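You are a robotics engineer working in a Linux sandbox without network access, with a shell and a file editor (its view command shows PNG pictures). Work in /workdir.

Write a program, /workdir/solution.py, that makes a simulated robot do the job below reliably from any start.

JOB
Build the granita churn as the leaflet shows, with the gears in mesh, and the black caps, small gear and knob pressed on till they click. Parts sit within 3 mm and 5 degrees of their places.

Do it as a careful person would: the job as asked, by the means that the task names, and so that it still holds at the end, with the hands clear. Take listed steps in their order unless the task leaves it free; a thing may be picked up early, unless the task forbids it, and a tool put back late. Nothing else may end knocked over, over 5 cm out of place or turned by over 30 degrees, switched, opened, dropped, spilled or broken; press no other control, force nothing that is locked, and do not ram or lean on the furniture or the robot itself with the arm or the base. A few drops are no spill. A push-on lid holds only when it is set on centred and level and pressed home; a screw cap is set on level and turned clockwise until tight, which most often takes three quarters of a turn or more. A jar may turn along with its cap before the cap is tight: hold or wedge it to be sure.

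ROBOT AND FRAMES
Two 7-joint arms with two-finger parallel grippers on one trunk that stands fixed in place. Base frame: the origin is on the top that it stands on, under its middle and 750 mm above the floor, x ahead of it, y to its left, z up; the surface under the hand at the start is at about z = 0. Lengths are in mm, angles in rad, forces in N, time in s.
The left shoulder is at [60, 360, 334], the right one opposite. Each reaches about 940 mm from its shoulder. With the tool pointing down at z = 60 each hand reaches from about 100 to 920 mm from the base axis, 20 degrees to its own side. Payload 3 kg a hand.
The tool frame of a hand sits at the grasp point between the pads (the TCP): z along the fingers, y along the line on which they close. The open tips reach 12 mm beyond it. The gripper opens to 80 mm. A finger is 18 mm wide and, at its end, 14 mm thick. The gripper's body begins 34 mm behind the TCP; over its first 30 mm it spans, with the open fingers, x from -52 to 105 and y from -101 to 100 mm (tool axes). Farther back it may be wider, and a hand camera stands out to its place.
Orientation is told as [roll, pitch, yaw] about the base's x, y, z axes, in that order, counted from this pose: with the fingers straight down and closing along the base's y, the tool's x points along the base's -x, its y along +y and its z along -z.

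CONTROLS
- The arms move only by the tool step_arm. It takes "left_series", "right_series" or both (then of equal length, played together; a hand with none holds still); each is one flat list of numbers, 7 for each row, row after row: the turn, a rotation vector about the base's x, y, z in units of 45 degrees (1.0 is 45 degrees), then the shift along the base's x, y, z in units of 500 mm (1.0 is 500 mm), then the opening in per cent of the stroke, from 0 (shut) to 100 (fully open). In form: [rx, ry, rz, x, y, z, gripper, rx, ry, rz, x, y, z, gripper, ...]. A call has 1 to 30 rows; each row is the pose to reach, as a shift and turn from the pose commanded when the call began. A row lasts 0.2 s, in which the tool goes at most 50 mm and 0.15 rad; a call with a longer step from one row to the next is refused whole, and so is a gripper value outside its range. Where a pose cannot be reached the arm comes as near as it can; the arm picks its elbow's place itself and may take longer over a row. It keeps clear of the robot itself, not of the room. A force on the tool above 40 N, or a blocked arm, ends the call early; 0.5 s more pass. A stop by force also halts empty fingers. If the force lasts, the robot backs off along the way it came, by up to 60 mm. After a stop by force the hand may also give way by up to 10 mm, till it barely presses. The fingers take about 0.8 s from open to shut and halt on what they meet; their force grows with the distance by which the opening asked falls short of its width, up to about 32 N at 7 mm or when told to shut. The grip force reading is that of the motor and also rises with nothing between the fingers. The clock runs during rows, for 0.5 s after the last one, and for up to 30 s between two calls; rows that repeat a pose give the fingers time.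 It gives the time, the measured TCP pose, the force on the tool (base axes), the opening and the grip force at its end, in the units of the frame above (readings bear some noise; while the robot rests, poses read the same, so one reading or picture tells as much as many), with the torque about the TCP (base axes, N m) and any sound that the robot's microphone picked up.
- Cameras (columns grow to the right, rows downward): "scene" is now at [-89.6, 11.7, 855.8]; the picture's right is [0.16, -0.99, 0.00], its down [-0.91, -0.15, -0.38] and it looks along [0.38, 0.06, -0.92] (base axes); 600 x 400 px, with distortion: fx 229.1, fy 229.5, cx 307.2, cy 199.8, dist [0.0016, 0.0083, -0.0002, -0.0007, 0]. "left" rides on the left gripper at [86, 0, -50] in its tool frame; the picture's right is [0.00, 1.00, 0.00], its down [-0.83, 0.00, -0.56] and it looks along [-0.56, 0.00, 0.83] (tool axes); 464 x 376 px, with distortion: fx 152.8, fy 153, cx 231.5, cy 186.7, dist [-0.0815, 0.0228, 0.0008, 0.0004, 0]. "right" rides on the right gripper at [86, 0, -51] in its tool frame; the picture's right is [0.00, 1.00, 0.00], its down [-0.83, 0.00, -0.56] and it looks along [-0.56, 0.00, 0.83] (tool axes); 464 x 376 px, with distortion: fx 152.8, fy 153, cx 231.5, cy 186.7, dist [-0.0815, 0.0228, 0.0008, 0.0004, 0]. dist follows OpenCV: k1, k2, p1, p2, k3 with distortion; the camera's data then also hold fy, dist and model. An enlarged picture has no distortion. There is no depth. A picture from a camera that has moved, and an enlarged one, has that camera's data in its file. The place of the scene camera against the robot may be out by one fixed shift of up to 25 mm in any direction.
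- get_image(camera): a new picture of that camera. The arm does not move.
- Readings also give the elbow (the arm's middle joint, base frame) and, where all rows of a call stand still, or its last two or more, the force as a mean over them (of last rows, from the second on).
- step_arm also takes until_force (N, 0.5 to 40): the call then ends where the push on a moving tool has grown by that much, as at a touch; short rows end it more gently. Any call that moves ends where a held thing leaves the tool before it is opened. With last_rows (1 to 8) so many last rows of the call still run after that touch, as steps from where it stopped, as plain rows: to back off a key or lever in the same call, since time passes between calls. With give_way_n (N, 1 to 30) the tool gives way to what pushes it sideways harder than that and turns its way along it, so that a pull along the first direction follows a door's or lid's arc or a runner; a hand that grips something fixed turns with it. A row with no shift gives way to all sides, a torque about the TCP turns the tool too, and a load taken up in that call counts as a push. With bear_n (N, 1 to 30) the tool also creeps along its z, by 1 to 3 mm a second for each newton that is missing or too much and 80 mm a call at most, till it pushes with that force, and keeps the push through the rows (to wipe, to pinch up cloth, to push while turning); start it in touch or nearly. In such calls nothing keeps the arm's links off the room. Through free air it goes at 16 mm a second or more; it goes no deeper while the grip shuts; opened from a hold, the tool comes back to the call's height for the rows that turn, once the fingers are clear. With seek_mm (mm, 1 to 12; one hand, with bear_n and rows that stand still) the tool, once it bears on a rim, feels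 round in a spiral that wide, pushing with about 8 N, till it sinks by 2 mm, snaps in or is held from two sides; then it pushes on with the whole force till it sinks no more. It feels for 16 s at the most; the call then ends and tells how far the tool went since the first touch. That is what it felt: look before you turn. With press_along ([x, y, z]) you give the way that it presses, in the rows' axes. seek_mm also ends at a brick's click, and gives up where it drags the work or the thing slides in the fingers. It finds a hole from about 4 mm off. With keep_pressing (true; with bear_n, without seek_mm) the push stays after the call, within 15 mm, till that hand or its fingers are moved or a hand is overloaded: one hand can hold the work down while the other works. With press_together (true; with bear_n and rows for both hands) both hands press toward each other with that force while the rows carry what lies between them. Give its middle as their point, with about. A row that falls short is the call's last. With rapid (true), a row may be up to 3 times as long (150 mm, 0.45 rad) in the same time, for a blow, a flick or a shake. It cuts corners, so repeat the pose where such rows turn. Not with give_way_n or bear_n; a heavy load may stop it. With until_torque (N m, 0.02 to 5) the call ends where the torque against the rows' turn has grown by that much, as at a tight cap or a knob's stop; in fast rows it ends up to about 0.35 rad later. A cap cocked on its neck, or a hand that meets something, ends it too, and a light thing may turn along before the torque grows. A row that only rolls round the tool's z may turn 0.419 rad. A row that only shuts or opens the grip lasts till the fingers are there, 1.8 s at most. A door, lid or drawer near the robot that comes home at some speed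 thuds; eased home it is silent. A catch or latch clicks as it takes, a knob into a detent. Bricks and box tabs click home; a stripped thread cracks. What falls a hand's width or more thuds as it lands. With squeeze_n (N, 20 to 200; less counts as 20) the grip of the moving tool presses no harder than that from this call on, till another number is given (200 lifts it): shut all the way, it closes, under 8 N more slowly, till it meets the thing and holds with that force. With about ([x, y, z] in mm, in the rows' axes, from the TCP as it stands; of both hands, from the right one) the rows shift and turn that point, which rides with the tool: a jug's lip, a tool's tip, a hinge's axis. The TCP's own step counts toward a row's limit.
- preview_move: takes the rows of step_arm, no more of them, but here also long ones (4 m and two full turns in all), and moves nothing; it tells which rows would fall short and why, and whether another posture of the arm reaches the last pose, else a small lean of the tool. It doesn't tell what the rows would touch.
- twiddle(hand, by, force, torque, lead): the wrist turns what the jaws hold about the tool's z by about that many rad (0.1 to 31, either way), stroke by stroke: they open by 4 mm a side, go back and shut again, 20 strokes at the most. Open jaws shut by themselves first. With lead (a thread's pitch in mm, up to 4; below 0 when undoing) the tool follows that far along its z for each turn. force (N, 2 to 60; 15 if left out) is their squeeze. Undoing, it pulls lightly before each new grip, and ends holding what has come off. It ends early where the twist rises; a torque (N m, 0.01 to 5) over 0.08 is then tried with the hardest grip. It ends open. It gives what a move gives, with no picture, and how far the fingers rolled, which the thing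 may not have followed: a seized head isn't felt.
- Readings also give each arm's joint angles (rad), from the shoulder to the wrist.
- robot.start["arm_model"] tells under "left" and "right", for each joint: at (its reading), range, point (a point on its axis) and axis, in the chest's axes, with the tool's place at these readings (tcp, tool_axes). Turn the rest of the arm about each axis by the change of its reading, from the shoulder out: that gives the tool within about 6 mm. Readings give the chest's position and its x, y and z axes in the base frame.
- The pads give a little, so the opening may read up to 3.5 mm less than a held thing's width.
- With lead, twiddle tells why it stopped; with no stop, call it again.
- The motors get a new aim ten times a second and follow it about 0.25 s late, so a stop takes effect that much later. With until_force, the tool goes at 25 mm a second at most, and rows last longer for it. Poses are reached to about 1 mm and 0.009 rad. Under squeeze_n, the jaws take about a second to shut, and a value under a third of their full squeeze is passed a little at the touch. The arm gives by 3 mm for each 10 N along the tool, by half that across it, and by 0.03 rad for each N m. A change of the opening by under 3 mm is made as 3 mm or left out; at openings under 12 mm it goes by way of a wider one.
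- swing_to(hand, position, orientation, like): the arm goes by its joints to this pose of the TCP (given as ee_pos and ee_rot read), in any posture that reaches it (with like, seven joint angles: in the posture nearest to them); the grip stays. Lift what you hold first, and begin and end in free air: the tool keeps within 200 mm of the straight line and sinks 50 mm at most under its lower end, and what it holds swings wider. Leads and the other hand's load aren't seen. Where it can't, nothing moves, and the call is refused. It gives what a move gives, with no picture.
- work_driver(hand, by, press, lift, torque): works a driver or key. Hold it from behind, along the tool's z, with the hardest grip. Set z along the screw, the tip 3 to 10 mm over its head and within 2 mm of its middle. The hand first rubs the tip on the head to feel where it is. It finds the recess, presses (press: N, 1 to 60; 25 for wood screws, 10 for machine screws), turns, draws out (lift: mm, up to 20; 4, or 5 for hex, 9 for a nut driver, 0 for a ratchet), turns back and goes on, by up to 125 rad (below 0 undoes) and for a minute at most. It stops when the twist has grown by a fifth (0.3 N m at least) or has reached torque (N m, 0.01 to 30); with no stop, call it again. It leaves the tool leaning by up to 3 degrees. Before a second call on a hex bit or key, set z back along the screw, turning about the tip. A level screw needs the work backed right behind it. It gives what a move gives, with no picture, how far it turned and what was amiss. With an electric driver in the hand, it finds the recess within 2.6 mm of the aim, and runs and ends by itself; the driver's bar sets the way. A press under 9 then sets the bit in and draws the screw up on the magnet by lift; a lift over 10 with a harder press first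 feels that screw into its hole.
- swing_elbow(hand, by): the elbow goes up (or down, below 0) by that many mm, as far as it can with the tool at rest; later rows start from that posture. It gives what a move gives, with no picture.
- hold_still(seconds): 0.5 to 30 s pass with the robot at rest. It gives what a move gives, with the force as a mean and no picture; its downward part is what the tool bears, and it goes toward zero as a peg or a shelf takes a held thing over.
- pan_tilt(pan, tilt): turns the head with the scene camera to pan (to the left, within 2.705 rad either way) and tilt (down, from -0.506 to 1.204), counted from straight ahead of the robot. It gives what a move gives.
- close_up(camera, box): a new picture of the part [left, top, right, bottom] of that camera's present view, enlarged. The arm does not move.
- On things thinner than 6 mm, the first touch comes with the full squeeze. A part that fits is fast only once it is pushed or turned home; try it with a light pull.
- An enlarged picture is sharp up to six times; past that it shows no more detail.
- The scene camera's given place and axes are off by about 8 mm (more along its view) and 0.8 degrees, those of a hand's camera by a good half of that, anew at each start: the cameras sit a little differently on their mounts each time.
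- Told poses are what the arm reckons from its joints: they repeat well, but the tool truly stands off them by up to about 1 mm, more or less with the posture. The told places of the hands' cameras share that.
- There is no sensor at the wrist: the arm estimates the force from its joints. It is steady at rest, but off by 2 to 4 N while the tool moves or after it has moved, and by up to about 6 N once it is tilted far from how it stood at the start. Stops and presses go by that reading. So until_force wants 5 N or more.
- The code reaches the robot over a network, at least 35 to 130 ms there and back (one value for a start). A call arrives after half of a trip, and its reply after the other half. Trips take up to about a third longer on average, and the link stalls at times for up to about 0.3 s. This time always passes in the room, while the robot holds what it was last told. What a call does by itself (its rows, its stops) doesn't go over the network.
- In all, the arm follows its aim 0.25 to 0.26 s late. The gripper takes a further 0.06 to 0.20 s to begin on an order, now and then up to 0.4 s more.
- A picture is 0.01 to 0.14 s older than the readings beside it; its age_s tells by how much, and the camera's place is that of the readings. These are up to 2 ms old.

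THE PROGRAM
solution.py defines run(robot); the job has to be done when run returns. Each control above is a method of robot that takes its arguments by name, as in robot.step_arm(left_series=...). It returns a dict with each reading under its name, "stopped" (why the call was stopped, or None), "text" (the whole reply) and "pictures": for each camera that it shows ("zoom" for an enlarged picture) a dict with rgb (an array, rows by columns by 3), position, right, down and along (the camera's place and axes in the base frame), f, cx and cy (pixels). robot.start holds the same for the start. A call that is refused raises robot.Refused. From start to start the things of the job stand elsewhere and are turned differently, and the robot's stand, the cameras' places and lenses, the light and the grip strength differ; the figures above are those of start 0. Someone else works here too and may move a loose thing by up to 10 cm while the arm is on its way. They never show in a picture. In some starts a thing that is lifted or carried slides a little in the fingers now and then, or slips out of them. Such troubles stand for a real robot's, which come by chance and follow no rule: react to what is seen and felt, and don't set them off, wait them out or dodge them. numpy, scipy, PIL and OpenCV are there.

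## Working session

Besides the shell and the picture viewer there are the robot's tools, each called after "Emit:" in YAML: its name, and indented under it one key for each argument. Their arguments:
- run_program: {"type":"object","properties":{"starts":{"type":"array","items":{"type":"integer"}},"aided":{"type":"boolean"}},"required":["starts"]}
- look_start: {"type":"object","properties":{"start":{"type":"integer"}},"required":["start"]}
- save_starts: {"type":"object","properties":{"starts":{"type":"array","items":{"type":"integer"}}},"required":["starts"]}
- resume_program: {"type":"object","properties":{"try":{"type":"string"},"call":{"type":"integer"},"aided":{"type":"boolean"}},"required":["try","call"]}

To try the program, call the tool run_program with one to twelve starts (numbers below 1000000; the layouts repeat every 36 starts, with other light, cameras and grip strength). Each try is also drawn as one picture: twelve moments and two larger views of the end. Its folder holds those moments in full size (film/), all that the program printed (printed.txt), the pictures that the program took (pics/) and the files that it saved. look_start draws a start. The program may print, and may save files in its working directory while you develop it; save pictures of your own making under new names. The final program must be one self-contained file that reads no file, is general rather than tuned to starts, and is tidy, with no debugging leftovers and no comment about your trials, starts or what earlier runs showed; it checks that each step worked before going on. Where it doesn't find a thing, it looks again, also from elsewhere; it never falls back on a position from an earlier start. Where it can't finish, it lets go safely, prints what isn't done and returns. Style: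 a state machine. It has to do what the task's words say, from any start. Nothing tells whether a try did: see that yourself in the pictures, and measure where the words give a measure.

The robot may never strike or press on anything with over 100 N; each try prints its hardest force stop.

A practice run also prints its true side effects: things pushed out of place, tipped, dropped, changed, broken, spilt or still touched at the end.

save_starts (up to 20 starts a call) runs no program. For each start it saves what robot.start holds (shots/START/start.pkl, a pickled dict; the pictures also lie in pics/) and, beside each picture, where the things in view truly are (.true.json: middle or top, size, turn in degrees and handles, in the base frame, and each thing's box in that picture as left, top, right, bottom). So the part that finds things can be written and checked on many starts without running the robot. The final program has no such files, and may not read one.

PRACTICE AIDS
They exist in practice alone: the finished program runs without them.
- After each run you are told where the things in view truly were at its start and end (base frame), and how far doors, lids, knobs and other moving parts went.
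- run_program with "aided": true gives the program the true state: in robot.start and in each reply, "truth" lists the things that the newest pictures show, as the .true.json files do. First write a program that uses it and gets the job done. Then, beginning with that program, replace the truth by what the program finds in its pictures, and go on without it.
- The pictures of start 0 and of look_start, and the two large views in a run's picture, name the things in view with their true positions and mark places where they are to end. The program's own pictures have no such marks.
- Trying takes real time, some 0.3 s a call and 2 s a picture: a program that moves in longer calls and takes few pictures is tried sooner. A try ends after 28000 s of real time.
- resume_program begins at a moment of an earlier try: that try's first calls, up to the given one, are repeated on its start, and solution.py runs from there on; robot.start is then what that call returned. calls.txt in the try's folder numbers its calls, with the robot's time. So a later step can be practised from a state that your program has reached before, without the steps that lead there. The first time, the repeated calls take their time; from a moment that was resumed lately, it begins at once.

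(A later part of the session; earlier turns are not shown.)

```bash
cd /workdir && sed -n 450,885p src/i_churn.py
```

```text
    def rise(self):
        for hand in self.hands:
            hand.move(raised(hand.pose, max(0, SURVEY_HEIGHT - hand.pose[2, 3])))
        return self.survey

    def survey(self):
        self.close_views, self.wide_views = [], []
        for hand in self.hands:
            views = []
            for _ in self.tour(hand, self.setbacks):
                views.append(hand.look(BELOW_FINGERS))
                self.wide_views.append(hand.look_wide())
            if not views:
                raise Trouble(f'the {hand.name} hand reached no point of view')
            hand.wood = np.median([view.wood for view in views if view.colours], 0)
            self.close_views += views
        self.walls = np.minimum(bench_limits(self.wide_views) - 5, 735)
        return self.find_stand

    def find_stand(self):
        found = candidates(STAND.rests, self.close_views, 0)
        if not found:
            raise Trouble('the stand is not to be seen')
        self.stand = Part(STAND, *found[0][1:])
        self.parts = [self.stand]
        return self.calibrate

    def calibrate(self):
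        """Finds how each camera truly sits on its hand, from views all round the stand.

        The hand that gets farther round it also tells where the stand is.
        """
        stand, seen = self.stand, []
        rounds = [self.views_round_stand(hand) for hand in reversed(self.hands)]
        for views in sorted(filter(None, rounds), key=lambda views: norm(np.mean([view.pose[:2, 0] for view in views], 0))):
            pose, support = fit_camera(stand.shape, stand.pose, views, bool(seen))
            if support > 0.7 and len(views) > 1:
                hand = views[0].hand
                hand.correction, hand.aimed = inverse(views[0].told) @ views[0].pose, True
                stand.local, seen = pose, seen + views
        if not seen:
            raise Trouble('the cameras could not be calibrated on the stand')
        for view in self.close_views + self.wide_views:
            view.pose = view.told @ view.hand.correction
        vote = badge_side(stand.pose, seen + self.close_views)
        if abs(vote) < 0.1:
            raise Trouble('the badge on the stand is not to be seen')
        stand.local = stand.pose @ turn(Z * PI * (vote < 0))
        return self.map_bench

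    def map_bench(self):
        for kind in (PACK, CAN, PADDLE, LID, BRIDGE, LARGE_GEAR, CAP, SMALL_GEAR, KNOB):
            for mark, rest, spot in candidates(kind.rests[:1], self.close_views, self.missing(kind)):
                if self.missing(kind) and mark > FOUND and self.is_new(part := Part(kind, rest, spot)):
                    self.parts.append(part)
        self.clutter = clutter(obstacle_points(self.wide_views), self.parts)
        self.wide_views = []
        return self.choose

    # ------------------------------------------------------------ states: fetching a part

    def choose(self):
        """Picks the next part and a plan for it: straight to its seat if that is easy, else by way of a free spot."""
        if len(self.built) == len(STEPS):
            return self.finish
        if not self.loose():
            return self.start_search
        best = self.cheapest(self.loose(), self.seats, EASY)
        in_reach = [] if best else [part for part in self.loose() if self.best_plan(part, None, HARD)]
        for offer in (self.stopovers, self.seats, functools.partial(self.stopovers, bound=HARD),
                      self.turnovers, functools.partial(self.turnovers, index=2)):
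            best = best or self.cheapest(in_reach, offer, HARD)
        if not best:
            return self.make_room
        self.adopt(best)
        best.part.local = best.part_pose
        return self.approach

    def make_room(self):
        """Plans a short tug, at the next part or else at the stand, after which a hand can take that part."""
        choices = [(part, [part]) for part in self.loose()]
        if any(norm(origin(part.pose) - origin(self.stand.pose)) < 320 for part in self.loose()):
            choices.append((self.stand, [part for part in self.built if part.kind is PACK]))
        for thing, handles in choices:
            plans = [plan for part in handles for plan in self.tug_holds(part, 1 if part.holder else 10)]
            plans.sort(key=lambda plan: plan.cost)
            for length in (42, 75, 110) if plans else ():
                tugs = [tug for way in length * circle(12) if (tug := self.best_tug(thing, plans, way))]
                if tugs:
                    self.plan = min(tugs, key=lambda tug: tug.cost)
                    return self.tug
        return self.trim_margins

    def trim_margins(self):
        """Gives up some of the safety margin over the clutter near the next part; the hand will feel its way there."""
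        for part in self.loose():
            self.clutter[norm(self.clutter[:, :2] - origin(part.pose)[:2]) < 150, 2] -= 12
        self.setbacks += 6
        raise Trouble(f'there is no clear way to take the {self.step.kind.name}')

    def tug(self):
        """Slides a part over the bench, or the stand by a pack that sits in it."""
        hand, part, plan = self.hand, self.part, self.plan
        thing, way = part.holder or part, origin(plan.bring.poses[2]) - origin(plan.fetch.poses[2])
        self.setbacks += 2
        self.go_to(plan.fetch)
        hand.grip(opening_for(plan.grasp))
        if thing is part:
            part.local = plan.part_pose
            self.sight_loose(8, 0.35, False)
            if self.strayed():
                return self.replan
        pose = part.spot @ plan.grasp.pose if thing is part else plan.fetch.poses[2]
        self.come_near(pose, plan.fetch.lift)
        if plan.grasp.width:
            self.close_fingers(pose)
            hand.slide(way + Z, pace=3, until_force=34)
        elif not hand.slide(-Z * (plan.fetch.lift + 4), pace=3, until_force=TOUCH):
            hand.slide(-Z * 2.5)
            hand.slide(way, pace=3, until_force=25)
            hand.slide(Z * 6)
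        moved = shift(*(origin(hand.pose) - origin(pose))[:2])
        thing.local = moved @ thing.spot @ plan.grasp.swing @ thing.rest.pose if thing is part else moved @ thing.pose
        self.retreat = plan.bring.poses[1][2, 3], plan.bring.poses[0]
        self.let_go()
        if part.propped or not plan.grasp.width:
            self.mislay(part)
        return self.resume if thing is part else self.seek_stand

    def approach(self):
        self.go_to(self.plan.fetch)
        if self.hand.opening < Hand.STROKE:
            self.hand.grip(Hand.STROKE)
        self.sight_loose(8, 0.55 if self.part.propped else 0.35, self.part.kind is not PACK)
        return self.replan if self.strayed() else self.grasp

    def replan(self):
        self.setbacks, self.retreat = self.setbacks + 1, None
        return self.choose

    def grasp(self):
        part, hand = self.part, self.hand
        hand.grip(opening_for(self.plan.grasp))
        self.come_near(part.spot @ self.plan.grasp.pose, self.plan.fetch.lift)
        self.sight_loose(2, 0.3, False)
        self.close_on(part.spot @ self.plan.grasp.pose)
        way_out = self.trunk.way_out(part.skin)
        if way_out.any():
            hand.slide(Z * 5)
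            hand.slide(way_out, pace=10)
        return self.carry

    def come_near(self, pose, height):
        self.hand.move(raised(pose @ shift(z=-self.plan.grasp.entry), height), until_force=BUMP)

    def close_fingers(self, pose):
        """Goes down around the part and grips it."""
        entry = self.plan.grasp.entry
        for stop in (pose @ shift(z=-entry), pose @ shift(z=-5)) if entry else [raised(pose, 5)]:
            self.hand.move(stop, pace=6, until_force=TOUCH + 1)
        self.hand.move(pose, pace=3)
        self.hand.grip(0)
        if abs(self.hand.gap - self.plan.grasp.width) > 2.5:
            raise Lost(f'the fingers did not close on the {self.part.kind.name} as they should')

    def close_on(self, pose):
        """Grips the part and notes how it lies in the fingers."""
        part, hand = self.part, self.hand
        self.close_fingers(pose)
        part.local = part.local if part.holder else part.spot @ self.plan.grasp.swing @ part.rest.pose
        view = self.look(hand, part, 10)
        x, _, z = carry(inverse(view.tool), origin(pose))
        nod = rotvec_between(view.tool, pose) @ pose[:3, 1]
        part.holder, part.local = hand, shift(x, 0, z) @ turn(Y * nod) @ inverse(pose) @ part.pose
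        seen, self.clarity = self.fit_load(view, part.local)
        self.bias = inverse(seen) @ part.local
        hand.take_on(carry(part.local, part.shape.skin))
        self.clicks = hand.clicks

    def carry(self):
        self.back_off()
        self.sight_load()
        self.go_to(self.plan.bring)
        return self.set_down if on_bench(self.part.kind, self.plan.target) else self.insert

    def route(self):
        """Plans anew for the part in the hand: to its seat or, after repeated trouble, to a free spot."""
        part, plan, hand = self.part, self.plan, self.hand
        room, load = self.room(hand), carry(part.local, part.shape.skin[::8])
        offers = [self.seats, self.stopovers] if self.setbacks % 3 else [self.stopovers, self.seats]
        for offer in offers + [self.turnovers, functools.partial(self.turnovers, index=2)]:
            targets = offer(part)
            places = self.allowed(hand, priced(room, targets, inverse(part.local), plan.grasp.width + RELEASE))
            bring = targets and best_way(room, hand.arm, places, hand.gap, load, HARD, *self.heights(targets))
            if bring:
                self.adopt(plan._replace(bring=bring, target=targets[bring.end][1]))
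                return self.carry
        raise Trouble(f'there is nowhere to take the {part.kind.name}')

    def set_down(self):
        part, hand = self.part, self.hand
        self.sight_load()
        pose = self.plan.target @ inverse(part.local)
        hand.move(raised(pose, NEAR))
        if hand.slide(-Z * (NEAR - 5), pace=5, until_force=TOUCH):
            hand.slide(-Z * min(7, hand.clearance - 1.6), pace=1.2, until_force=5)
        rest = min(part.kind.rests, key=lambda each: norm(each.pose[2, :3] - self.plan.target[2, :3]))
        part.lay(rest, self.plan.target @ inverse(rest.pose))
        self.let_go()
        self.setbacks += 1
        if tilt_of(part.spot) > 0.1 or self.failed == self.lower:
            self.mislay(part)
        return self.resume

    # ------------------------------------------------------------ states: building it in

    def insert(self):
        """Brings the part over its seat, looking at both on the way down."""
        part, step, hand = self.part, self.step, self.hand
        for height in (step.lead + 14, step.lead + 2.5):
            self.sight_load()
            self.sight_seat()
            over = raised(self.seat() @ self.aim, height) @ inverse(part.local)
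            hand.align(over, carry(part.local, part.shape.skin[::10]))
        self.retreat = over[2, 3] + 8, self.retreat[1]
        return self.lower

    def lower(self):
        """Lowers the part till it bears, and feels for the way on wherever it catches."""
        hand, catches = self.hand, 0
        while self.height() > 4:
            before = self.height()
            way, pace = (12, 1.5) if before > self.step.lead - 4 or catches else (before - 3, 4)
            if not hand.slide(-Z * min(way, before - 2), pace=pace, until_force=TOUCH) and self.height() > before - 1:
                self.sight_load()
                if self.height() < max(4, self.step.lead - 60):
                    break
                catches += 1
                if catches > 4:
                    raise Trouble(f'the {self.part.kind.name} did not go in')
                self.work_free(catches)
        return self.press

    def work_free(self, catches):
        """Twists the large gear into mesh; feels in a spiral for any other hole."""
        hand, down = self.hand, [0, 0, -1]
        if self.part.kind is LARGE_GEAR and self.height() < GEAR_THICKNESS + 1 and catches % 2:
            twists = np.outer(np.sin(np.arange(1, 17) * PI / 8), (0, 0, 0, 0, 0, 0.12))
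            hand.rows(twists, bear_n=6, press_along=down, about=(origin(self.part.pose) - origin(hand.pose)).tolist())
        else:
            hand.rows(np.zeros((3, 6)), bear_n=12, seek_mm=3, press_along=down)

    def press(self):
        for push in (16, 23) if self.step.clicks else (10,):
            if self.hand.clicks == self.clicks:
                self.hand.slide(-Z * (max(self.height(), 0) + 3 + 0.4 * push), pace=1.2, until_force=push)
        return self.centre if self.part.kind is LID else self.release

    def centre(self):
        """Draws the can and the paddle onto the stand's axis by the lid, so that the bridge will go on."""
        off = origin(self.stand.pose) - origin(self.part.pose)
        self.hand.align(shift(*off[:2], 0.6) @ self.hand.pose, np.zeros((1, 3)))
        for part in self.built[-2:]:
            part.local = shift(*-origin(part.local)[:2]) @ part.local
        return self.release

    def release(self):
        self.part.attach(self.stand, self.seat() @ self.aim)
        self.let_go()
        return self.check

    def check(self):
        """Looks whether the part sits as it should."""
        part, hand = self.part, self.hand
        hand.grip(Hand.STROKE)
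        if not self.sight_built():
            raise Lost(f'the {part.kind.name} is not on its seat')
        clicked = hand.clicks != self.clicks
        if self.height() > (5 if clicked else 2.5) or self.step.clicks and not clicked:
            self.setbacks += 2
            return self.push_home if self.step.clicks and self.height() < 5 else self.retake
        self.built.append(part)
        self.setbacks, self.barred, self.failed = 0, [], None
        return self.choose

    def retake(self):
        """Takes off a part that is not home, to set it on anew; a light pull tells whether it is fast after all."""
        hand, pose = self.hand, self.part.pose @ hold_of(self.part.rest, self.plan.grasp)
        self.go_to(self.plan.bring)
        hand.grip(opening_for(self.plan.grasp))
        self.come_near(pose, NEAR)
        self.retreat = pose[2, 3] + self.step.lead + 14, self.retreat[1]
        self.close_on(pose)
        if hand.slide(Z * 8, pace=1.5, until_force=12):
            return self.carry
        self.clicks -= self.step.clicks
        return self.press

    def push_home(self):
        """Presses on the top of a part that has not clicked, with the fingers shut."""
        part, hand = self.part, self.hand
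        top = part.skin[:, 2].max()
        room, ends = self.room(hand, without=part), [tool_at(*origin(part.pose)[:2], top + 11.7, yaw) for yaw in spins(0)]
        way = best_way(room, hand.arm, priced(room, [(0.0, end) for end in ends], np.eye(4), 0), 0, NO_LOAD,
                       HARD, rise=70)
        if not way:
            raise Trouble(f'there is no way to press on the {part.kind.name}')
        self.go_to(way)
        hand.grip(0)
        hand.move(raised(way.poses[-1], 5), pace=10)
        hand.slide(-Z * 24, pace=1.2, until_force=30)
        self.back_off()
        return self.retake if hand.clicks == self.clicks else self.check

    # ------------------------------------------------------------ states: trouble and the end

    def recover(self):
        """Gets the hand back into free air and decides where to take up the job again."""
        if self.wide_views or not self.stand:
            return self.survey
        if self.failed in (self.trim_margins, self.route):
            self.barred = []
        if self.failed in (self.grasp, self.tug):
            self.barred.append((self.hand.name, self.plan.fetch.poses[-1]))
        if not self.plan or self.part not in self.parts:
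            return self.choose
        part, hand = self.part, self.hand
        shaken = isinstance(self.trouble, (StandMoved, Bumped)) or self.failed == self.tug
        if part in self.built:
            if self.retreat:
                self.let_go()
            return self.seek_stand if shaken else self.choose
        if hand.held_gap:
            self.back_off()
            return self.seek_stand if shaken else self.route
        slipped, missed = part.holder is hand, isinstance(self.trouble, Lost)
        if slipped and self.failed in (self.insert, self.lower, self.press):
            return self.release
        if slipped or missed:
            self.mislay(part, *[self.plan.part_pose] * slipped)
        self.let_go()
        return self.seek_stand if shaken else self.resume

    def resume(self):
        """Takes up the job again by what has become of the part."""
        if self.part not in self.parts:
            return self.start_search
        if self.part.holder is self.hand:
            return self.route
        return self.choose if self.part.holder is None or self.part in self.built else self.check

    def start_search(self):
        self.clues, self.decoys = self.traces[self.step.kind.name][:3], []
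        return self.seek

    def seek(self):
        """Looks for a missing part: around where it was last seen, then, if the job cannot go on, all over the bench."""
        kind, clue = self.step.kind, self.clues[:1]
        if clue:
            views = self.views_over(self.clues.pop(0), 170, 300)
        elif self.loose():
            return self.choose
        else:
            self.setbacks, self.decoys = self.setbacks + 3, self.decoys[-3:]
            views = [hand.look(BELOW_FINGERS) for hand in self.hands for _ in self.tour(hand, self.setbacks)]
        found = candidates(kind.rests, self.sifted(views), 3)
        if clue and len(views) > 1 and all(mark < SURE for mark, _, _ in found):
            found.append(anyhow(kind, views, clue[0], 190))
        finds = [(mark, Part(kind, rest, spot)) for mark, rest, spot in found if mark > LIKELY]
        finds = sorted(((mark - self.doubt(find), find) for mark, find in finds), key=lambda each: -each[0])
        self.leads = [(mark, find) for mark, find in finds if mark > LIKELY]
        return self.inspect

    def inspect(self):
        """Takes a close look at the likeliest lead, to tell whether it is the part and how it lies."""
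        kind = self.step.kind
        leads = [lead for lead in self.leads if all(norm(origin(lead[1].spot) - decoy) > 20 for decoy in self.decoys)]
        if not leads:
            return self.seek
        first_mark, lead = leads[0]
        views = self.sifted(self.views_over(lead.skin[::10], 25, lead.skin[:, 2].max() + 130))
        mark, rest, spot = identify(lead, views)
        if mark < 0.36 or mark - self.doubt(part := Part(kind, rest, spot)) + max(first_mark - mark, 0) / 3 < FOUND:
            self.decoys.append(origin(lead.spot))
            self.setbacks += 1
            return self.inspect if len(self.decoys) % 2 else self.seek
        for other in self.parts[1:]:
            if other.holder is None and overlap(other, part) and merit(other.shape, other.pose, views) < FOUND:
                self.mislay(other)
        self.parts.append(part)
        if self.was_there(part) > LIKELY:
            self.clutter = apart_from([part], self.clutter)
        self.leads = [each for each in leads[1:] if not overlap(each[1], part)]
        if self.missing(kind):
            return self.inspect
        self.traces[kind.name].clear()
        return self.choose

    def seek_stand(self):
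        """Finds the stand again after it has been moved."""
        stand = self.stand
        views = self.views_over(origin(stand.pose), 220, 380)
        found = [spot for mark, _, spot in candidates(STAND.rests, views, 0) if mark > 0.2
                 and norm(origin(spot) - origin(stand.pose)) < 160]
        if found:
            stand.local = found[0] @ turn(Z * PI * (found[0][:3, 0] @ stand.pose[:3, 0] < 0))
        self.sight_stand(views)
        return self.resume

    def give_up(self):
        """Puts down what is held, clears the hands away and tells what is left to do."""
        for last_step in (self.put_away, *(functools.partial(self.park, hand) for hand in self.hands)):
            try:
                last_step()
            except (Trouble, self.robot.Refused) as trouble:
                print(f'give_up: {trouble}')
        print('Not done:', ', '.join(step.kind.name for step in STEPS[len(self.built):]) or 'parking the hands')

    def put_away(self):
        if self.plan and self.hand.held_gap:
            self.back_off()
            self.adopt(self.plan._replace(bring=self.plan.fetch, target=self.plan.part_pose))
            self.go_to(self.plan.bring)
            self.set_down()
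        elif self.plan:
            self.let_go()

    def finish(self):
        for hand in self.hands:
            self.park(hand)
        print('The churn is built.')


def run(robot):
    Churn(robot).run()
```

```bash
cd /workdir && cat src/h_survey.py && cat dev/debug.py dev/stub.py dev/off.py dev/lg.sh
```

```text
# ---------------------------------------------------------------- finding the parts on the bench

LIKELY, FOUND, SURE = 0.28, 0.45, 0.75  # merits


def paint_map(views, paint, level):
    """For each cell of the bench, the share of the views that show the paint at that height over it."""
    points = np.concatenate([BENCH, np.full(BENCH.shape[:2] + (1,), level)], -1)
    total, count = np.zeros((2,) + BENCH.shape[:2], np.float32)
    for view in views:
        pixels = view.project(points)
        seen = view.contains(pixels)
        total[seen] += sample(view.likeness(paint), pixels[seen])
        count += seen
    return total / (count + 0.5)


def proposals(rest, views, count):
    """The likeliest poses of a part, judged by its paint alone."""
    share = paint_map(views, rest.shape.paint, rest.level)
    yaws = np.arange(0, rest.alike, 0.2 if rest.radius < 60 else 0.1) if rest.alike > 1 else [0.0]
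    scores = np.array([rest.response(share, yaw) for yaw in yaws])
    best, poses = scores.max(0), []
    while len(poses) < count and best.max() > 0.08:
        cell = np.unravel_index(best.argmax(), best.shape)
        poses.append(standing(*BENCH[cell], 0, yaws[scores[:, cell[0], cell[1]].argmax()]))
        best[norm(BENCH - BENCH[cell]) < np.clip(1.3 * rest.radius, 20, 42)] = 0
    return poses


def merit(shape, pose, views):
    """0 to 1: how well the two best views bear a pose out."""
    marks = sorted(support * np.sqrt(max(paint, 0)) * min(1.0, 1.5 * shown)
                   for support, paint, shown in (evidence(shape, pose, view) for view in views))
    return float(np.mean(marks[-2:])) if marks else 0.0


def settle(rest, spot, views, span=8.0, turned=True):
    """Fits a part that lies within `span` of a spot and may be `turned`; returns the true spot and its merit."""
    shape, middle = rest.shape, carry(spot, rest.shape.skin.mean(0))
    views = sorted((view for view in views if view.contains(view.project(middle), 8)),
                   key=lambda view: norm(origin(view.pose) - middle))[:4]
    if not views:
        return spot, 0.0
    freedom = np.array([span, span, 0, 0, 0, min(0.25, 1.2 * span / rest.radius) * (rest.alike > 1)])
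    spot = fit(shape, search(shape, spot, views, freedom), views, freedom, (4, 3, 2, 2))[0]
    if turned and 0 < rest.alike < 1 and views[0].pixel_size(middle) < 0.8:
        freedom = np.array([1, 1, 0, 0, 0, rest.alike / 2])
        spot = fit(shape, search(shape, spot, views, freedom, 1.5), views, freedom, (3, 2, 2))[0]
    yaws = np.arange(0.0, rest.period - 0.01, rest.alike) if rest.period and turned else [0.0]
    spots = [spot @ turn(Z * yaw) for yaw in yaws]
    if len(spots) == 2:
        spots[1] = fit(shape, search(shape, spots[1], views, freedom / 2), views, freedom, (4, 3, 2, 2))[0]
    merits = [merit(shape, each, views) for each in spots]
    return spots[np.argmax(merits)], max(merits)


def candidates(rests, views, count):
    """The (merit, rest, spot) at which a part may lie in one of the `rests`, the best first."""
    found = [(mark, rest, spot) for rest in rests
             for spot, mark in (settle(rest, guess, views) for guess in proposals(rest, views, count + 4))]
    return sorted(found, key=lambda each: -each[0])


def paint_poses(shape, views, near, reach):
    """A dozen poses, of any tilt and within `reach` of a point, that fill the space where all views show the paint.

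    The shape's origin is in its middle. Many random poses each climb to a better one.
    """
    dice, count, radius = np.random.default_rng(0), 400, norm(shape.skin).max()
    pitch, low = max(min(5, radius / 10), reach / 45, 2), np.r_[near[:2] - reach - radius, 0]
    across, up = np.arange(0, 2 * (reach + radius), pitch), np.arange(0, 200, pitch)
    cells = low + np.stack(np.meshgrid(across, across, up, indexing='ij'), -1)
    filled, seen = np.ones(cells.shape[:3]), 0
    for view in views:
        pixels = view.project(cells)
        filled *= np.where(view.contains(pixels), sample(cv2.blur(view.likeness(shape.paint), (5, 5)), pixels), 0.5)
        seen = seen + view.contains(pixels)
    filled = ndimage.gaussian_filter(filled ** (1.5 / len(views)) * (seen > 1), 0.7)
    cloud = dice.uniform(-1, 1, (6000, 3)) * (np.abs(shape.skin).max(0) + 18)
    apart = cKDTree(shape.skin).query(cloud)[0] * np.sign(shape.distance(cloud))
    inner, outer = dice.choice(shape.skin, 70), cloud[(min(6, radius / 4) < apart) & (apart < min(18, 0.7 * radius))][:90]

    def score(turns, places):
        within, around = (points @ turns.transpose(0, 2, 1) + places[:, None] for points in (inner, outer))
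        paint = [ndimage.map_coordinates(filled, (points - low).T / pitch, order=1).mean(0) for points in (within, around)]
        return paint[0] - 0.6 * paint[1] + np.minimum(within[..., 2].min(1), 0) / 30

    odds = ndimage.gaussian_filter(filled, radius / 3 / pitch).ravel().astype(float) ** 3 + 1e-12
    places = dice.choice(cells.reshape(-1, 3), count, p=odds / odds.sum())
    turns, marks = Rotation.from_quat(dice.normal(size=(count, 4))).as_matrix(), np.full(count, -np.inf)
    for size in np.geomspace(0.5, 0.04, 70):
        new_turns = Rotation.from_rotvec(dice.normal(0, size, (count, 3))).as_matrix() @ turns
        new_places = places + dice.normal(0, size * radius / 2, (count, 3))
        better = (new_marks := score(new_turns, new_places)) > marks
        turns[better], places[better], marks[better] = new_turns[better], new_places[better], new_marks[better]
    poses, skins = [], []
    for index in marks.argsort()[::-1]:
        pose = shift(*places[index])
        pose[:3, :3] = turns[index]
        if len(poses) < 12 and all(skin.query(carry(pose, inner))[0].max() > radius / 7 + 2 for skin in skins):
            poses.append(pose)
            skins.append(cKDTree(carry(pose, shape.skin)))
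    return poses


def locate(kind, views, near, reach, guesses=()):
    """The merit and the pose of a part that lies anyhow within `reach` of a point; `guesses` are more poses to try."""
    last, dice = kind.rests[-1], np.random.default_rng(0)
    out = norm(kind.shape.skin[:, :2])
    bulk = kind.shape.skin[out > 0.7 * out.max(), 2]
    middle = shift(z=(bulk.min() + bulk.max()) / 2)
    shape, flips = last.shape.moved(inverse(last.pose @ middle)), [turn(axis * PI) for axis in (0 * Z, X, Y, Z)]
    freedom = np.repeat([norm(shape.skin).max() / 3, 0.4], 3)
    widest = max(4, freedom[0] / 2 / np.mean([view.pixel_size(near) for view in views]))

    def refined(start, first_reach=widest):
        pose = fit(shape, start, views, freedom, np.geomspace(first_reach, 2, 6).round())[0]
        return merit(shape, pose, views), pose

    def edges_found(pose):
        return sum((evidence(shape, pose, view)[0] - 0.4) * edge_count(shape, pose, [view]) for view in views)

    starts = [guess @ middle for guess in guesses] + paint_poses(shape, views, near, reach)
    found = [refined(start @ flip) for start in starts for flip in flips[:2]]
    for attempt in range(45):
        found.sort(key=lambda each: -each[0])
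        found.append(refined(nudged(found[attempt % 3][1], dice.normal(size=6) * freedom / dice.uniform(2, 6))))
    starts = [max(found, key=lambda each: each[0])[1] @ flip for flip in flips]
    if kind is LARGE_GEAR:
        starts = [crank_turned(start @ inverse(middle), views) @ middle for start in starts]
    mark, pose = max((refined(start, 4) for start in starts), key=lambda each: edges_found(each[1]))
    return mark, pose @ inverse(middle)


def anyhow(kind, views, near, reach, guesses=()):
    """What locate() finds, as (merit, rest, spot); so free a fit has to earn more merit."""
    mark, pose = locate(kind, views, near, reach, guesses)
    frames = [(rest, pose @ turn(Z * yaw) @ inverse(rest.pose))
              for rest in kind.rests for yaw in spins(kind.period or PI / 90)]
    rest, frame = min(frames, key=lambda each: tilt_of(each[1]))
    spot = standing(*origin(frame)[:2], 0, yaw_of(frame))
    if np.abs(carry(frame, rest.shape.skin) - carry(spot, rest.shape.skin)).max() > 3:
        return mark - 0.1, rest.propped(inverse(spot) @ frame), spot
    spot, mark = settle(rest, spot, views, 3)
    return mark, rest, spot


def identify(lead, views):
    """The (merit, rest, spot) that best explains close views of what was taken for the part `lead`."""
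    kind, near, found = lead.kind, lead.skin.mean(0), [(0.0, None, None)]
    for rest in kind.rests:
        turns = np.arange(0, rest.alike, 0.4) if rest.alike > 1 and rest.radius < 25 else [0.0]
        for guess in proposals(rest, views, 2):
            if norm((origin(guess) - near)[:2]) < 10 + rest.radius:
                found += [(mark, rest, spot) for spot, mark in (settle(rest, guess @ turn(Z * yaw), views) for yaw in turns)]
    if len(views) > 1 and max(each[0] for each in found) < SURE:
        found.append(anyhow(kind, views, near, 35, [lead.pose]))
    return max(found, key=lambda each: each[0])


def pin_mark(pose, view):
    """0 to 1: how well a view bears out the crank pin of a large gear in this pose."""
    points, normals, expected = visible_edges(CRANK_PIN, pose, view, 3.0)
    if len(points) < 8:
        return 0.0
    pixels, image = view.project(carry(pose, points)), view.blurred(1.0)
    edges = edge_strength(sample(image, pixels + normals) - sample(image, pixels - normals), expected).mean()
    return edges * (0.3 + sample(view.likeness(GREY), view.project(carry(pose, CRANK_PIN.skin))).mean())


def crank_turned(pose, views):
    """The large gear's pose after the turn that brings its crank pin to where the views show one."""
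    yaws = wrap(np.arange(0, 2 * PI, 0.02))
    marks = np.array([np.mean([pin_mark(pose @ turn(Z * yaw), view) for view in views]) for yaw in yaws])
    return pose @ turn(Z * yaws[np.argmax(marks - 0.1 * np.minimum(np.abs(yaws), 0.5))])


def overlap(a, b):
    return a.shape.distance(carry(inverse(a.pose), b.skin)).min() < -2


def badge_side(pose, views):
    """Above 0 if the stand's yellow badge shows on the pose's -y side, below 0 if on the other; 0 if unseen."""
    vote = 0.0
    for side, view in itertools.product((1, -1), views):
        points = carry(pose, [(x, -74 * side, 43 + z) for x in (-8, 0, 8) for z in (-8, 0, 8)])
        facing = unit(origin(view.pose) - points[4]) @ pose[:3, 1] * -side
        if facing > 0.15 and view.shows(points).all():
            yellow, teal = (sample(view.likeness(paint), view.project(points)).mean() for paint in (YELLOW, TEAL))
            vote += side * facing * (2 * yellow - teal)
    return vote


# ---------------------------------------------------------------- mapping everything else

def level_warp(view, z):
    """The homography from (x, y) at the height z to the view's pixels."""
    back = inverse(view.pose)
    return view.matrix() @ np.c_[back[:3, :2], back[:3, 2] * z + back[:3, 3]]


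def raised_points(view, others):
    """Points that stand off the bench, found by sweeping a level upward till the views agree."""
    def plain(each):
        tones = each.blurred(0.6) - (each.wood[0], 0, 0)
        return np.where(each.open[..., None], tones, 9).astype(np.float32)

    levels, size = np.arange(0, 300, 4.0), tuple(view.size)
    own, theirs = plain(view), [plain(other) for other in others]
    slopes = [cv2.blur(np.abs(cv2.Sobel(view.blurred(0.8), -1, *way)).sum(2), (5, 5)) for way in ((1, 0), (0, 1))]
    rows, columns = np.nonzero((np.minimum(*slopes) > 0.12) & (view.likeness(WOOD) < 0.5)
                               & ndimage.binary_erosion(view.open, iterations=3))
    costs = []
    for z in levels:
        back, each = np.linalg.inv(level_warp(view, z)), []
        for other, tones in zip(others, theirs):
            warped = cv2.warpPerspective(tones, level_warp(other, z) @ back, size,
                                         flags=cv2.INTER_LINEAR | cv2.WARP_INVERSE_MAP, borderValue=(9, 9, 9))
            change = np.minimum(cv2.transform(cv2.absdiff(warped, own), np.ones((1, 3))), 0.5)
            each.append(cv2.blur(change, (7, 7))[rows, columns])
        costs.append(np.sort(each, 0)[:2].mean(0))
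    costs = np.array(costs)
    height, least = levels[costs.argmin(0)], costs.min(0)
    rival = np.where(np.abs(levels[:, None] - height) > 15, costs, 1).min(0)
    sure = (least < 0.2) & (least < 0.75 * rival) & (height > 10) & (height < levels[-1])
    return view.on_level(np.c_[columns, rows][sure], height[sure, None])


def obstacle_points(views):
    """Points on whatever stands on the bench; each is borne out by two views."""
    clouds = []
    for view in views:
        others = sorted(views, key=lambda other: norm(origin(other.pose) - origin(view.pose)))[1:5]
        clouds.append(thinned(raised_points(view, others), 5.0))
    points = np.vstack(clouds)
    votes = sum(cKDTree(cloud).query_ball_point(points, 10.0, return_length=True) >= 3 for cloud in clouds if len(cloud))
    return thinned(points[votes >= 2], 6.0)


def bench_limits(views):
    """How far the bench was seen to reach ahead and to the left; walls may begin there."""
    wooden = ndimage.binary_opening(paint_map(views, WOOD, 0) > 0.4, iterations=5)
    labels = ndimage.label(wooden)[0]
    return BENCH[labels == np.bincount(labels[wooden]).argmax()].max(0)


def apart_from(parts, points):
    """The points that do not lie over or beside one of the parts."""
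    for part in parts:
        sides = ConvexHull(part.skin[:, :2]).equations
        points = points[(points[:, :2] @ sides[:, :2].T + sides[:, 2]).max(1) > 14]
    return points


def clutter(points, parts):
    """Balls on the things that are not parts of the kit.

    The cameras miss thin upright pieces, so a low thing of some size is taken to be as tall as a pack,
    and anything that is well out of the hands' way as taller than the stand.
    """
    points = apart_from(parts, points)
    cells = np.round((points[:, :2] - BENCH[0, 0]) / 8).astype(int)
    keep = ((cells >= 0) & (cells < 250)).all(1)
    heights = np.zeros((250, 250))
    np.maximum.at(heights, tuple(cells[keep].T), points[keep, 2])
    labels, count = ndimage.label(ndimage.binary_dilation(heights > 0))
    kit, balls = cKDTree(np.vstack([part.skin[:, :2] for part in parts])), [np.zeros((0, 3))]
    for label in range(1, count + 1):
        footprint = ndimage.binary_erosion(ndimage.binary_fill_holes(labels == label))
        if footprint.sum() < 12:
            continue
        places, tops = BENCH[0, 0] + 8 * np.argwhere(footprint), heights[footprint]
        tops = np.maximum(tops, np.where(kit.query(places)[0] > 170, 210, 88 * (np.percentile(tops, 90) < 150)))
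        balls += [np.c_[places, tops * share] for share in np.linspace(1, 0.1, 9)]
    balls = np.vstack(balls)
    return as_balls(thinned(balls[balls[:, 2] > 0], 8.0), 6.0)
"""Development wrapper: logs, overlays and checkpoints around the state machine."""
import sys,os,time,glob,pickle,traceback,copy
sys.path.insert(0,'/workdir/dev')
import lib
from lib import *
import ctypes
cv2.setNumThreads(1)
    for _n in ('openblas_set_num_threads','openblas_set_num_threads64_','scipy_openblas_set_num_threads64_','scipy_openblas_set_num_threads'):
        try: getattr(ctypes.CDLL(_l),_n)(1)
        except AttributeError: pass
import warnings;warnings.filterwarnings('ignore',message='Gimbal')
np.set_printoptions(precision=2,suppress=True,linewidth=200)
STATES='replan start_search inspect trim_margins make_room tug centre retake resume seek route push_home rise survey find_stand calibrate map_bench choose approach grasp carry insert lower release check press recover give_up finish set_down seek_part seek_stand review redo'.split()
LOG=[];G={'n':0,'clock':0,'state':'','truth':[]}
def log(*a):
    with open('log.txt','a') as f: print(f"{G['clock']:6.1f}",*a,file=f)
def p6(T): return np.r_[origin(T),np.degrees(Rotation.from_matrix(T[:3,:3]).as_euler('xyz'))].round(2)
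def short(t):
    t=str(t or '');i=t.find('; the commanded pose');return (t[:i] if i>0 else t)[:260].replace('the force on the tool changed by as much as was asked','TOUCH')
def true_near(part):
    m=(part.skin.min(0)+part.skin.max(0))/2
    t=[x for x in G['truth'] if 'centre' in x]
    if t:
        x=min(t,key=lambda x:norm(np.array(x['centre'])-m));return f"mine {m.round(1)} true {x['centre']} yaw {x['yaw']} tilt {x['tilt']} z {x['foot_top_z']}"
    return ''
SEEN={}
def track(truth):
    c=G.get('churn');held=c and c.plan and c.hand.held_gap and c.part
    for t in truth:
        if 'centre' not in t: continue
        p=np.array(t['centre']);old=SEEN.setdefault(t['name'],[])
        if held and norm(p-(held.skin.min(0)+held.skin.max(0))/2)<12 and p[2]>held.shape.skin[:,2].max()/2+3:
            e=p-(held.skin.min(0)+held.skin.max(0))/2
            if norm(e)>2.2 or abs(t['tilt']-np.degrees(tilt_of(held.pose)))>2.5: log('     HELD off',t['name'],e.round(1),'tilt',t['tilt'],round(np.degrees(tilt_of(held.pose))))
            continue
        if not any(norm(p-q)<3 for q,_ in old):
            if G['state'] not in('survey',) : log('     NEW',t['name'],t['centre'],t['yaw'],t['tilt'],'was',[q.astype(int).tolist() for q,_ in old][-4:] if len(old)<7 else '')
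            old.append((p,t))
class Proxy:
    def __init__(s,r): s._r=r;s.start=r.start;s.Refused=r.Refused
    def __getattr__(s,name):
        f=getattr(s._r,name)
        def call(**k):
            if time.time()-T0>1500: raise Watchdog()
            try: r=f(**k)
            except s.Refused as e: log('   REFUSED',name,str(e)[:200],np.round(k.get('position',0)),np.round(k.get('like',0),2));raise
            G['n']+=1
            if 'clock' in r: G['clock']=r['clock']
            if r.get('truth') and name in('get_image','close_up'): G['truth']=r['truth'];track(r['truth'])
            if name in('step_arm','swing_to','hold_still'):
                h=k.get('hand') or ('left' if 'left_series' in k else 'right')
                ser=k.get(h+'_series');opt={a:b for a,b in k.items() if a not in(h+'_series','hand','position','orientation','like')}
                extra={a:b for a,b in r.items() if not a.startswith(('left_','right_','chest','head','truth','text','pictures','clock','stopped','left joints allow','right joints allow'))}
                log('  ',name[:5],h[0],(len(ser)//7,(np.array(ser[-4:-1])*500).round(1).tolist(),round(ser[-1]*.8)) if ser else '',opt or '','->',r[h+'_ee_pos'],'F',r[h+'_force'],'gap',r[h+'_finger_gap'],short(r['stopped']),extra or '')
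            elif name=='preview_move' and 'every row' not in r['text']: log('   preview',r['text'][:300])
            return r
        return call
def save(view,items,text):
    os.makedirs('dbg',exist_ok=True)
    cv2.imwrite(f"dbg/{G['clock']:06.1f}_{len(os.listdir('dbg')):03d}_{G['state']}.jpg",overlay(view,items,text=text),[cv2.IMWRITE_JPEG_QUALITY,92])
_fit=lib.fit
def fit_(shape,pose,views,freedom,*a,**k):
    p,s=_fit(shape,pose,views,freedom,*a,**k)
    if sys._getframe(1).f_code.co_name not in('settle','refined'):
        d=inverse(pose)@p;log('     fit',sys._getframe(1).f_code.co_name,p6(d),round(s,2))
        for v in views[:2]: save(v,[(shape,p)],f"{G['clock']:.0f} {G['state']} {s:.2f}")
    return p,s
lib.fit=fit_
_settle=lib.settle
def settle_(rest,spot,views,span=8.0,turned=True):
    p,m=_settle(rest,spot,views,span,turned)
    if sys._getframe(1).f_code.co_name=='sight_loose':
        log('     settle',p6(inverse(spot)@p)[[0,1,5]],'at',p6(p)[[0,1,5]],round(m,2));save(views[0],[(rest.shape,p)],f"{G['clock']:.0f} {G['state']} {m:.2f}")
    return p,m
lib.settle=settle_
_cand=lib.candidates
def cand_(rests,views,count):
    kind=next(k for k in KINDS.values() if rests[0] is k.rests[0])
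    f=_cand(rests,views,count);log('     cand',kind.name,[(round(float(m),2),kind.rests.index(r),p6(s)[[0,1,5]].round().astype(int).tolist()) for m,r,s in f[:count+2+2*(len(rests)>1)]]);return f
lib.candidates=cand_
_id=lib.identify
def id_(lead,views):
    kind=lead.kind;m,r,s=_id(lead,views);log('     identify',kind.name,len(views),round(m,2),r and (kind.rests.index(r.plain),'PROPPED' if r is not r.plain else '',p6(s@r.pose)),r and true_near(Part(kind,r,s))[:120])
    if r:
        for v in views: save(v,[(r.shape,s)],f"{G['clock']:.0f} id {m:.2f}")
    return m,r,s
_any=lib.anyhow
def any_(kind,*a):
    m,r,s=_any(kind,*a);log('     anyhow',round(m,2),kind.rests.index(r.plain),'PROPPED' if r is not r.plain else '',p6(s@r.pose));return m,r,s
lib.anyhow=any_
lib.identify=id_
KINDS={k.name:k for k in vars(lib).values() if isinstance(k,Kind)}
TRUNK=Trunk([(60,-360,334),(60,360,334)])
class P(pickle.Pickler):
    def persistent_id(s,o):
        if isinstance(o,Proxy): return 'robot'
        if isinstance(o,View): return 'none'
        if isinstance(o,Trunk): return 'trunk'
        if isinstance(o,Kind): return ('kind',o.name)
        if isinstance(o,(Rest,Shape)):
            for k in KINDS.values():
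                if o is k.shape: return ('shape',k.name)
                for i,r in enumerate(k.rests):
                    if o is r: return ('rest',k.name,i)
            if o is G['churn'].trunk.shape: return 'trunk'
class U(pickle.Unpickler):
    def persistent_load(s,i):
        if i=='robot': return s.robot
        if i=='none': return None
        if i=='trunk': return TRUNK
        k=KINDS[i[1]];return k if i[0]=='kind' else k.shape if i[0]=='shape' else k.rests[i[2]]
def wrapstate(name):
    f=getattr(Churn,name)
    def g(self):
        G['state']=name;G['churn']=self;t=time.process_time()
        log('STATE',name,len(self.built),self.part.kind.name if self.plan else '','calls',G['n'])
        if name in('choose','insert','lower','check','carry','recover','seek') and self.parts[1:] and not G.get('offline'):
            os.makedirs('ck',exist_ok=True);failed,self.failed=self.failed,self.failed and self.failed.__name__
            with open(f"ck/{G['n']:04d}_{name}.pkl",'wb') as o: P(o).dump((G['n'],G['clock'],name,self))
            self.failed=failed
        if name=='choose' and not G.get('offline') and open('/workdir/dev/mode.txt').read().strip()=='survey': return None
        if name=='map_bench' and not G.get('offline'):
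            with open('views.pkl','wb') as o: pickle.dump([[(dict(rgb=v.rgb,f=v.f,cx=v.centre[0],cy=v.centre[1]),v.pose,v.tool,v.wood) for v in vs] for vs in (self.close_views,self.wide_views)]+[SEEN],o)
        try: r=f(self)
        except (Trouble,self.robot.Refused) as e: log('TROUBLE',e);raise
        if name in('choose','route') and self.plan and r in(self.approach,self.carry):
            pl=self.plan;log('     plan',self.part.kind.name,pl.hand.name,'cost',round(pl.cost,2),'grasp',round(pl.grasp.width),round(pl.grasp.cost,1),'fetch',round(pl.fetch.cost,2),p6(pl.fetch.poses[2]@POINTING_DOWN).round(),'bring',round(pl.bring.cost,2),p6(pl.bring.poses[2]@POINTING_DOWN).round(),'cpu',round(time.process_time()-t,1))
        if name=='calibrate': log('     stand',p6(self.stand.pose),[p6(h.correction) for h in self.hands],'walls',self.walls)
        if name=='check': log('     local',self.part.kind.name,p6(self.part.local),'merit',G.get('merit'),true_near(self.part)[:230])
        if name=='map_bench':
            from data import cloud_pic
            cv2.imwrite('cloud.png',cloud_pic(np.vstack([self.clutter[:,:3]]+[p.skin for p in self.parts])))
            for p in self.parts:
                m=(p.skin.min(0)+p.skin.max(0))/2;d=[(round(norm(m-q)),n) for n,l in SEEN.items() for q,_ in l]
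                if d and min(d)[0]>6: log('     MISPLACED',p.kind.name,m.round(),min(d))
            if len(self.parts)<14: log('     MISSING',14-len(self.parts))
        return r
    g.__name__=name;setattr(Churn,name,g)
_sb=Churn.sight_built
def sb_(self):
    m=_sb(self);G['merit']=round(m,2);return m
Churn.sight_built=sb_
_ec=lib.edge_count
def ec_(*a):
    n=_ec(*a);log('     edges',n);return n
lib.edge_count=ec_
for n in STATES:
    if hasattr(Churn,n): wrapstate(n)
_carry=Churn.carry
def carry_(self):
    drops=G.setdefault('drops',[] if G.get('offline') else open('/workdir/dev/drops.txt').read().strip().split(','))
    if self.part.kind.name in drops and self.retreat and self.hand.pose[2,3]<self.retreat[0]-3:
        drops.remove(self.part.kind.name);hand=self.hand;dice=np.random.default_rng(int(abs(hand.pose[0,3])*1000))
        hand.slide(Z*dice.uniform(70,110),turning=np.r_[dice.normal(size=2)*.12,0]);log('FORCED DROP',self.part.kind.name)
        hand.unload();hand.opening=min(80,self.plan.grasp.width+12);hand.slide(np.r_[dice.normal(size=2)*12,30],pace=15)
        raise Lost('forced drop')
    return _carry(self)
carry_.__name__='carry';Churn.carry=carry_
T0=time.time()
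class Watchdog(Exception): pass
def run(robot):
    robot=Proxy(robot);t=time.time()
    try:
        if robot.start.get('clock',1)==0 and 'arm_model' in robot.start: Churn(robot).run()
        else:
            u=U(open(open('/workdir/dev/resume.txt').read().strip(),'rb'));u.robot=robot
            G['n'],G['clock'],name,c=u.load();print('resumed',G['clock'],robot.start.get('clock'))
            c.failed=c.failed and getattr(c,c.failed);c.close_views=[];c.traces=c.traces if isinstance(c.traces,dict) else collections.defaultdict(list,{c.step.kind.name:c.traces})
            first=getattr(c,name);c.rise=first;c.run()
    except Exception: traceback.print_exc(file=sys.stdout,limit=-4)
    import resource;print('real',round(time.time()-t),'cpu',round(time.process_time()),'MB',resource.getrusage(0).ru_maxrss//1024)
import sys; sys.path.insert(0,'/workdir/dev')
from debug import run
import sys,os
sys.path.insert(0,'/workdir/dev')
os.makedirs('/tmp/off',exist_ok=True)
from debug import *
import debug
class Fake:
    start=None
    class Refused(Exception): pass
G['offline']=True
def load(path):
    u=U(open(path,'rb'));u.robot=Proxy(Fake)
    n,clock,name,c=u.load();os.chdir('/tmp/off');return c
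#!/bin/bash
# usage: lg.sh RUN [pattern]
grep -E "${2:-plan|local|TROUBLE|preview|TOUCH|REFUSED|stopped|sound|click}" /workdir/runs/$1*/log.txt | sed 's/{.until_force.: /{uf /; s/stopped in row/row/; s/ (left hand)//; s/ (right hand)//; s/   */ /g' | cut -c1-${3:-240}
```

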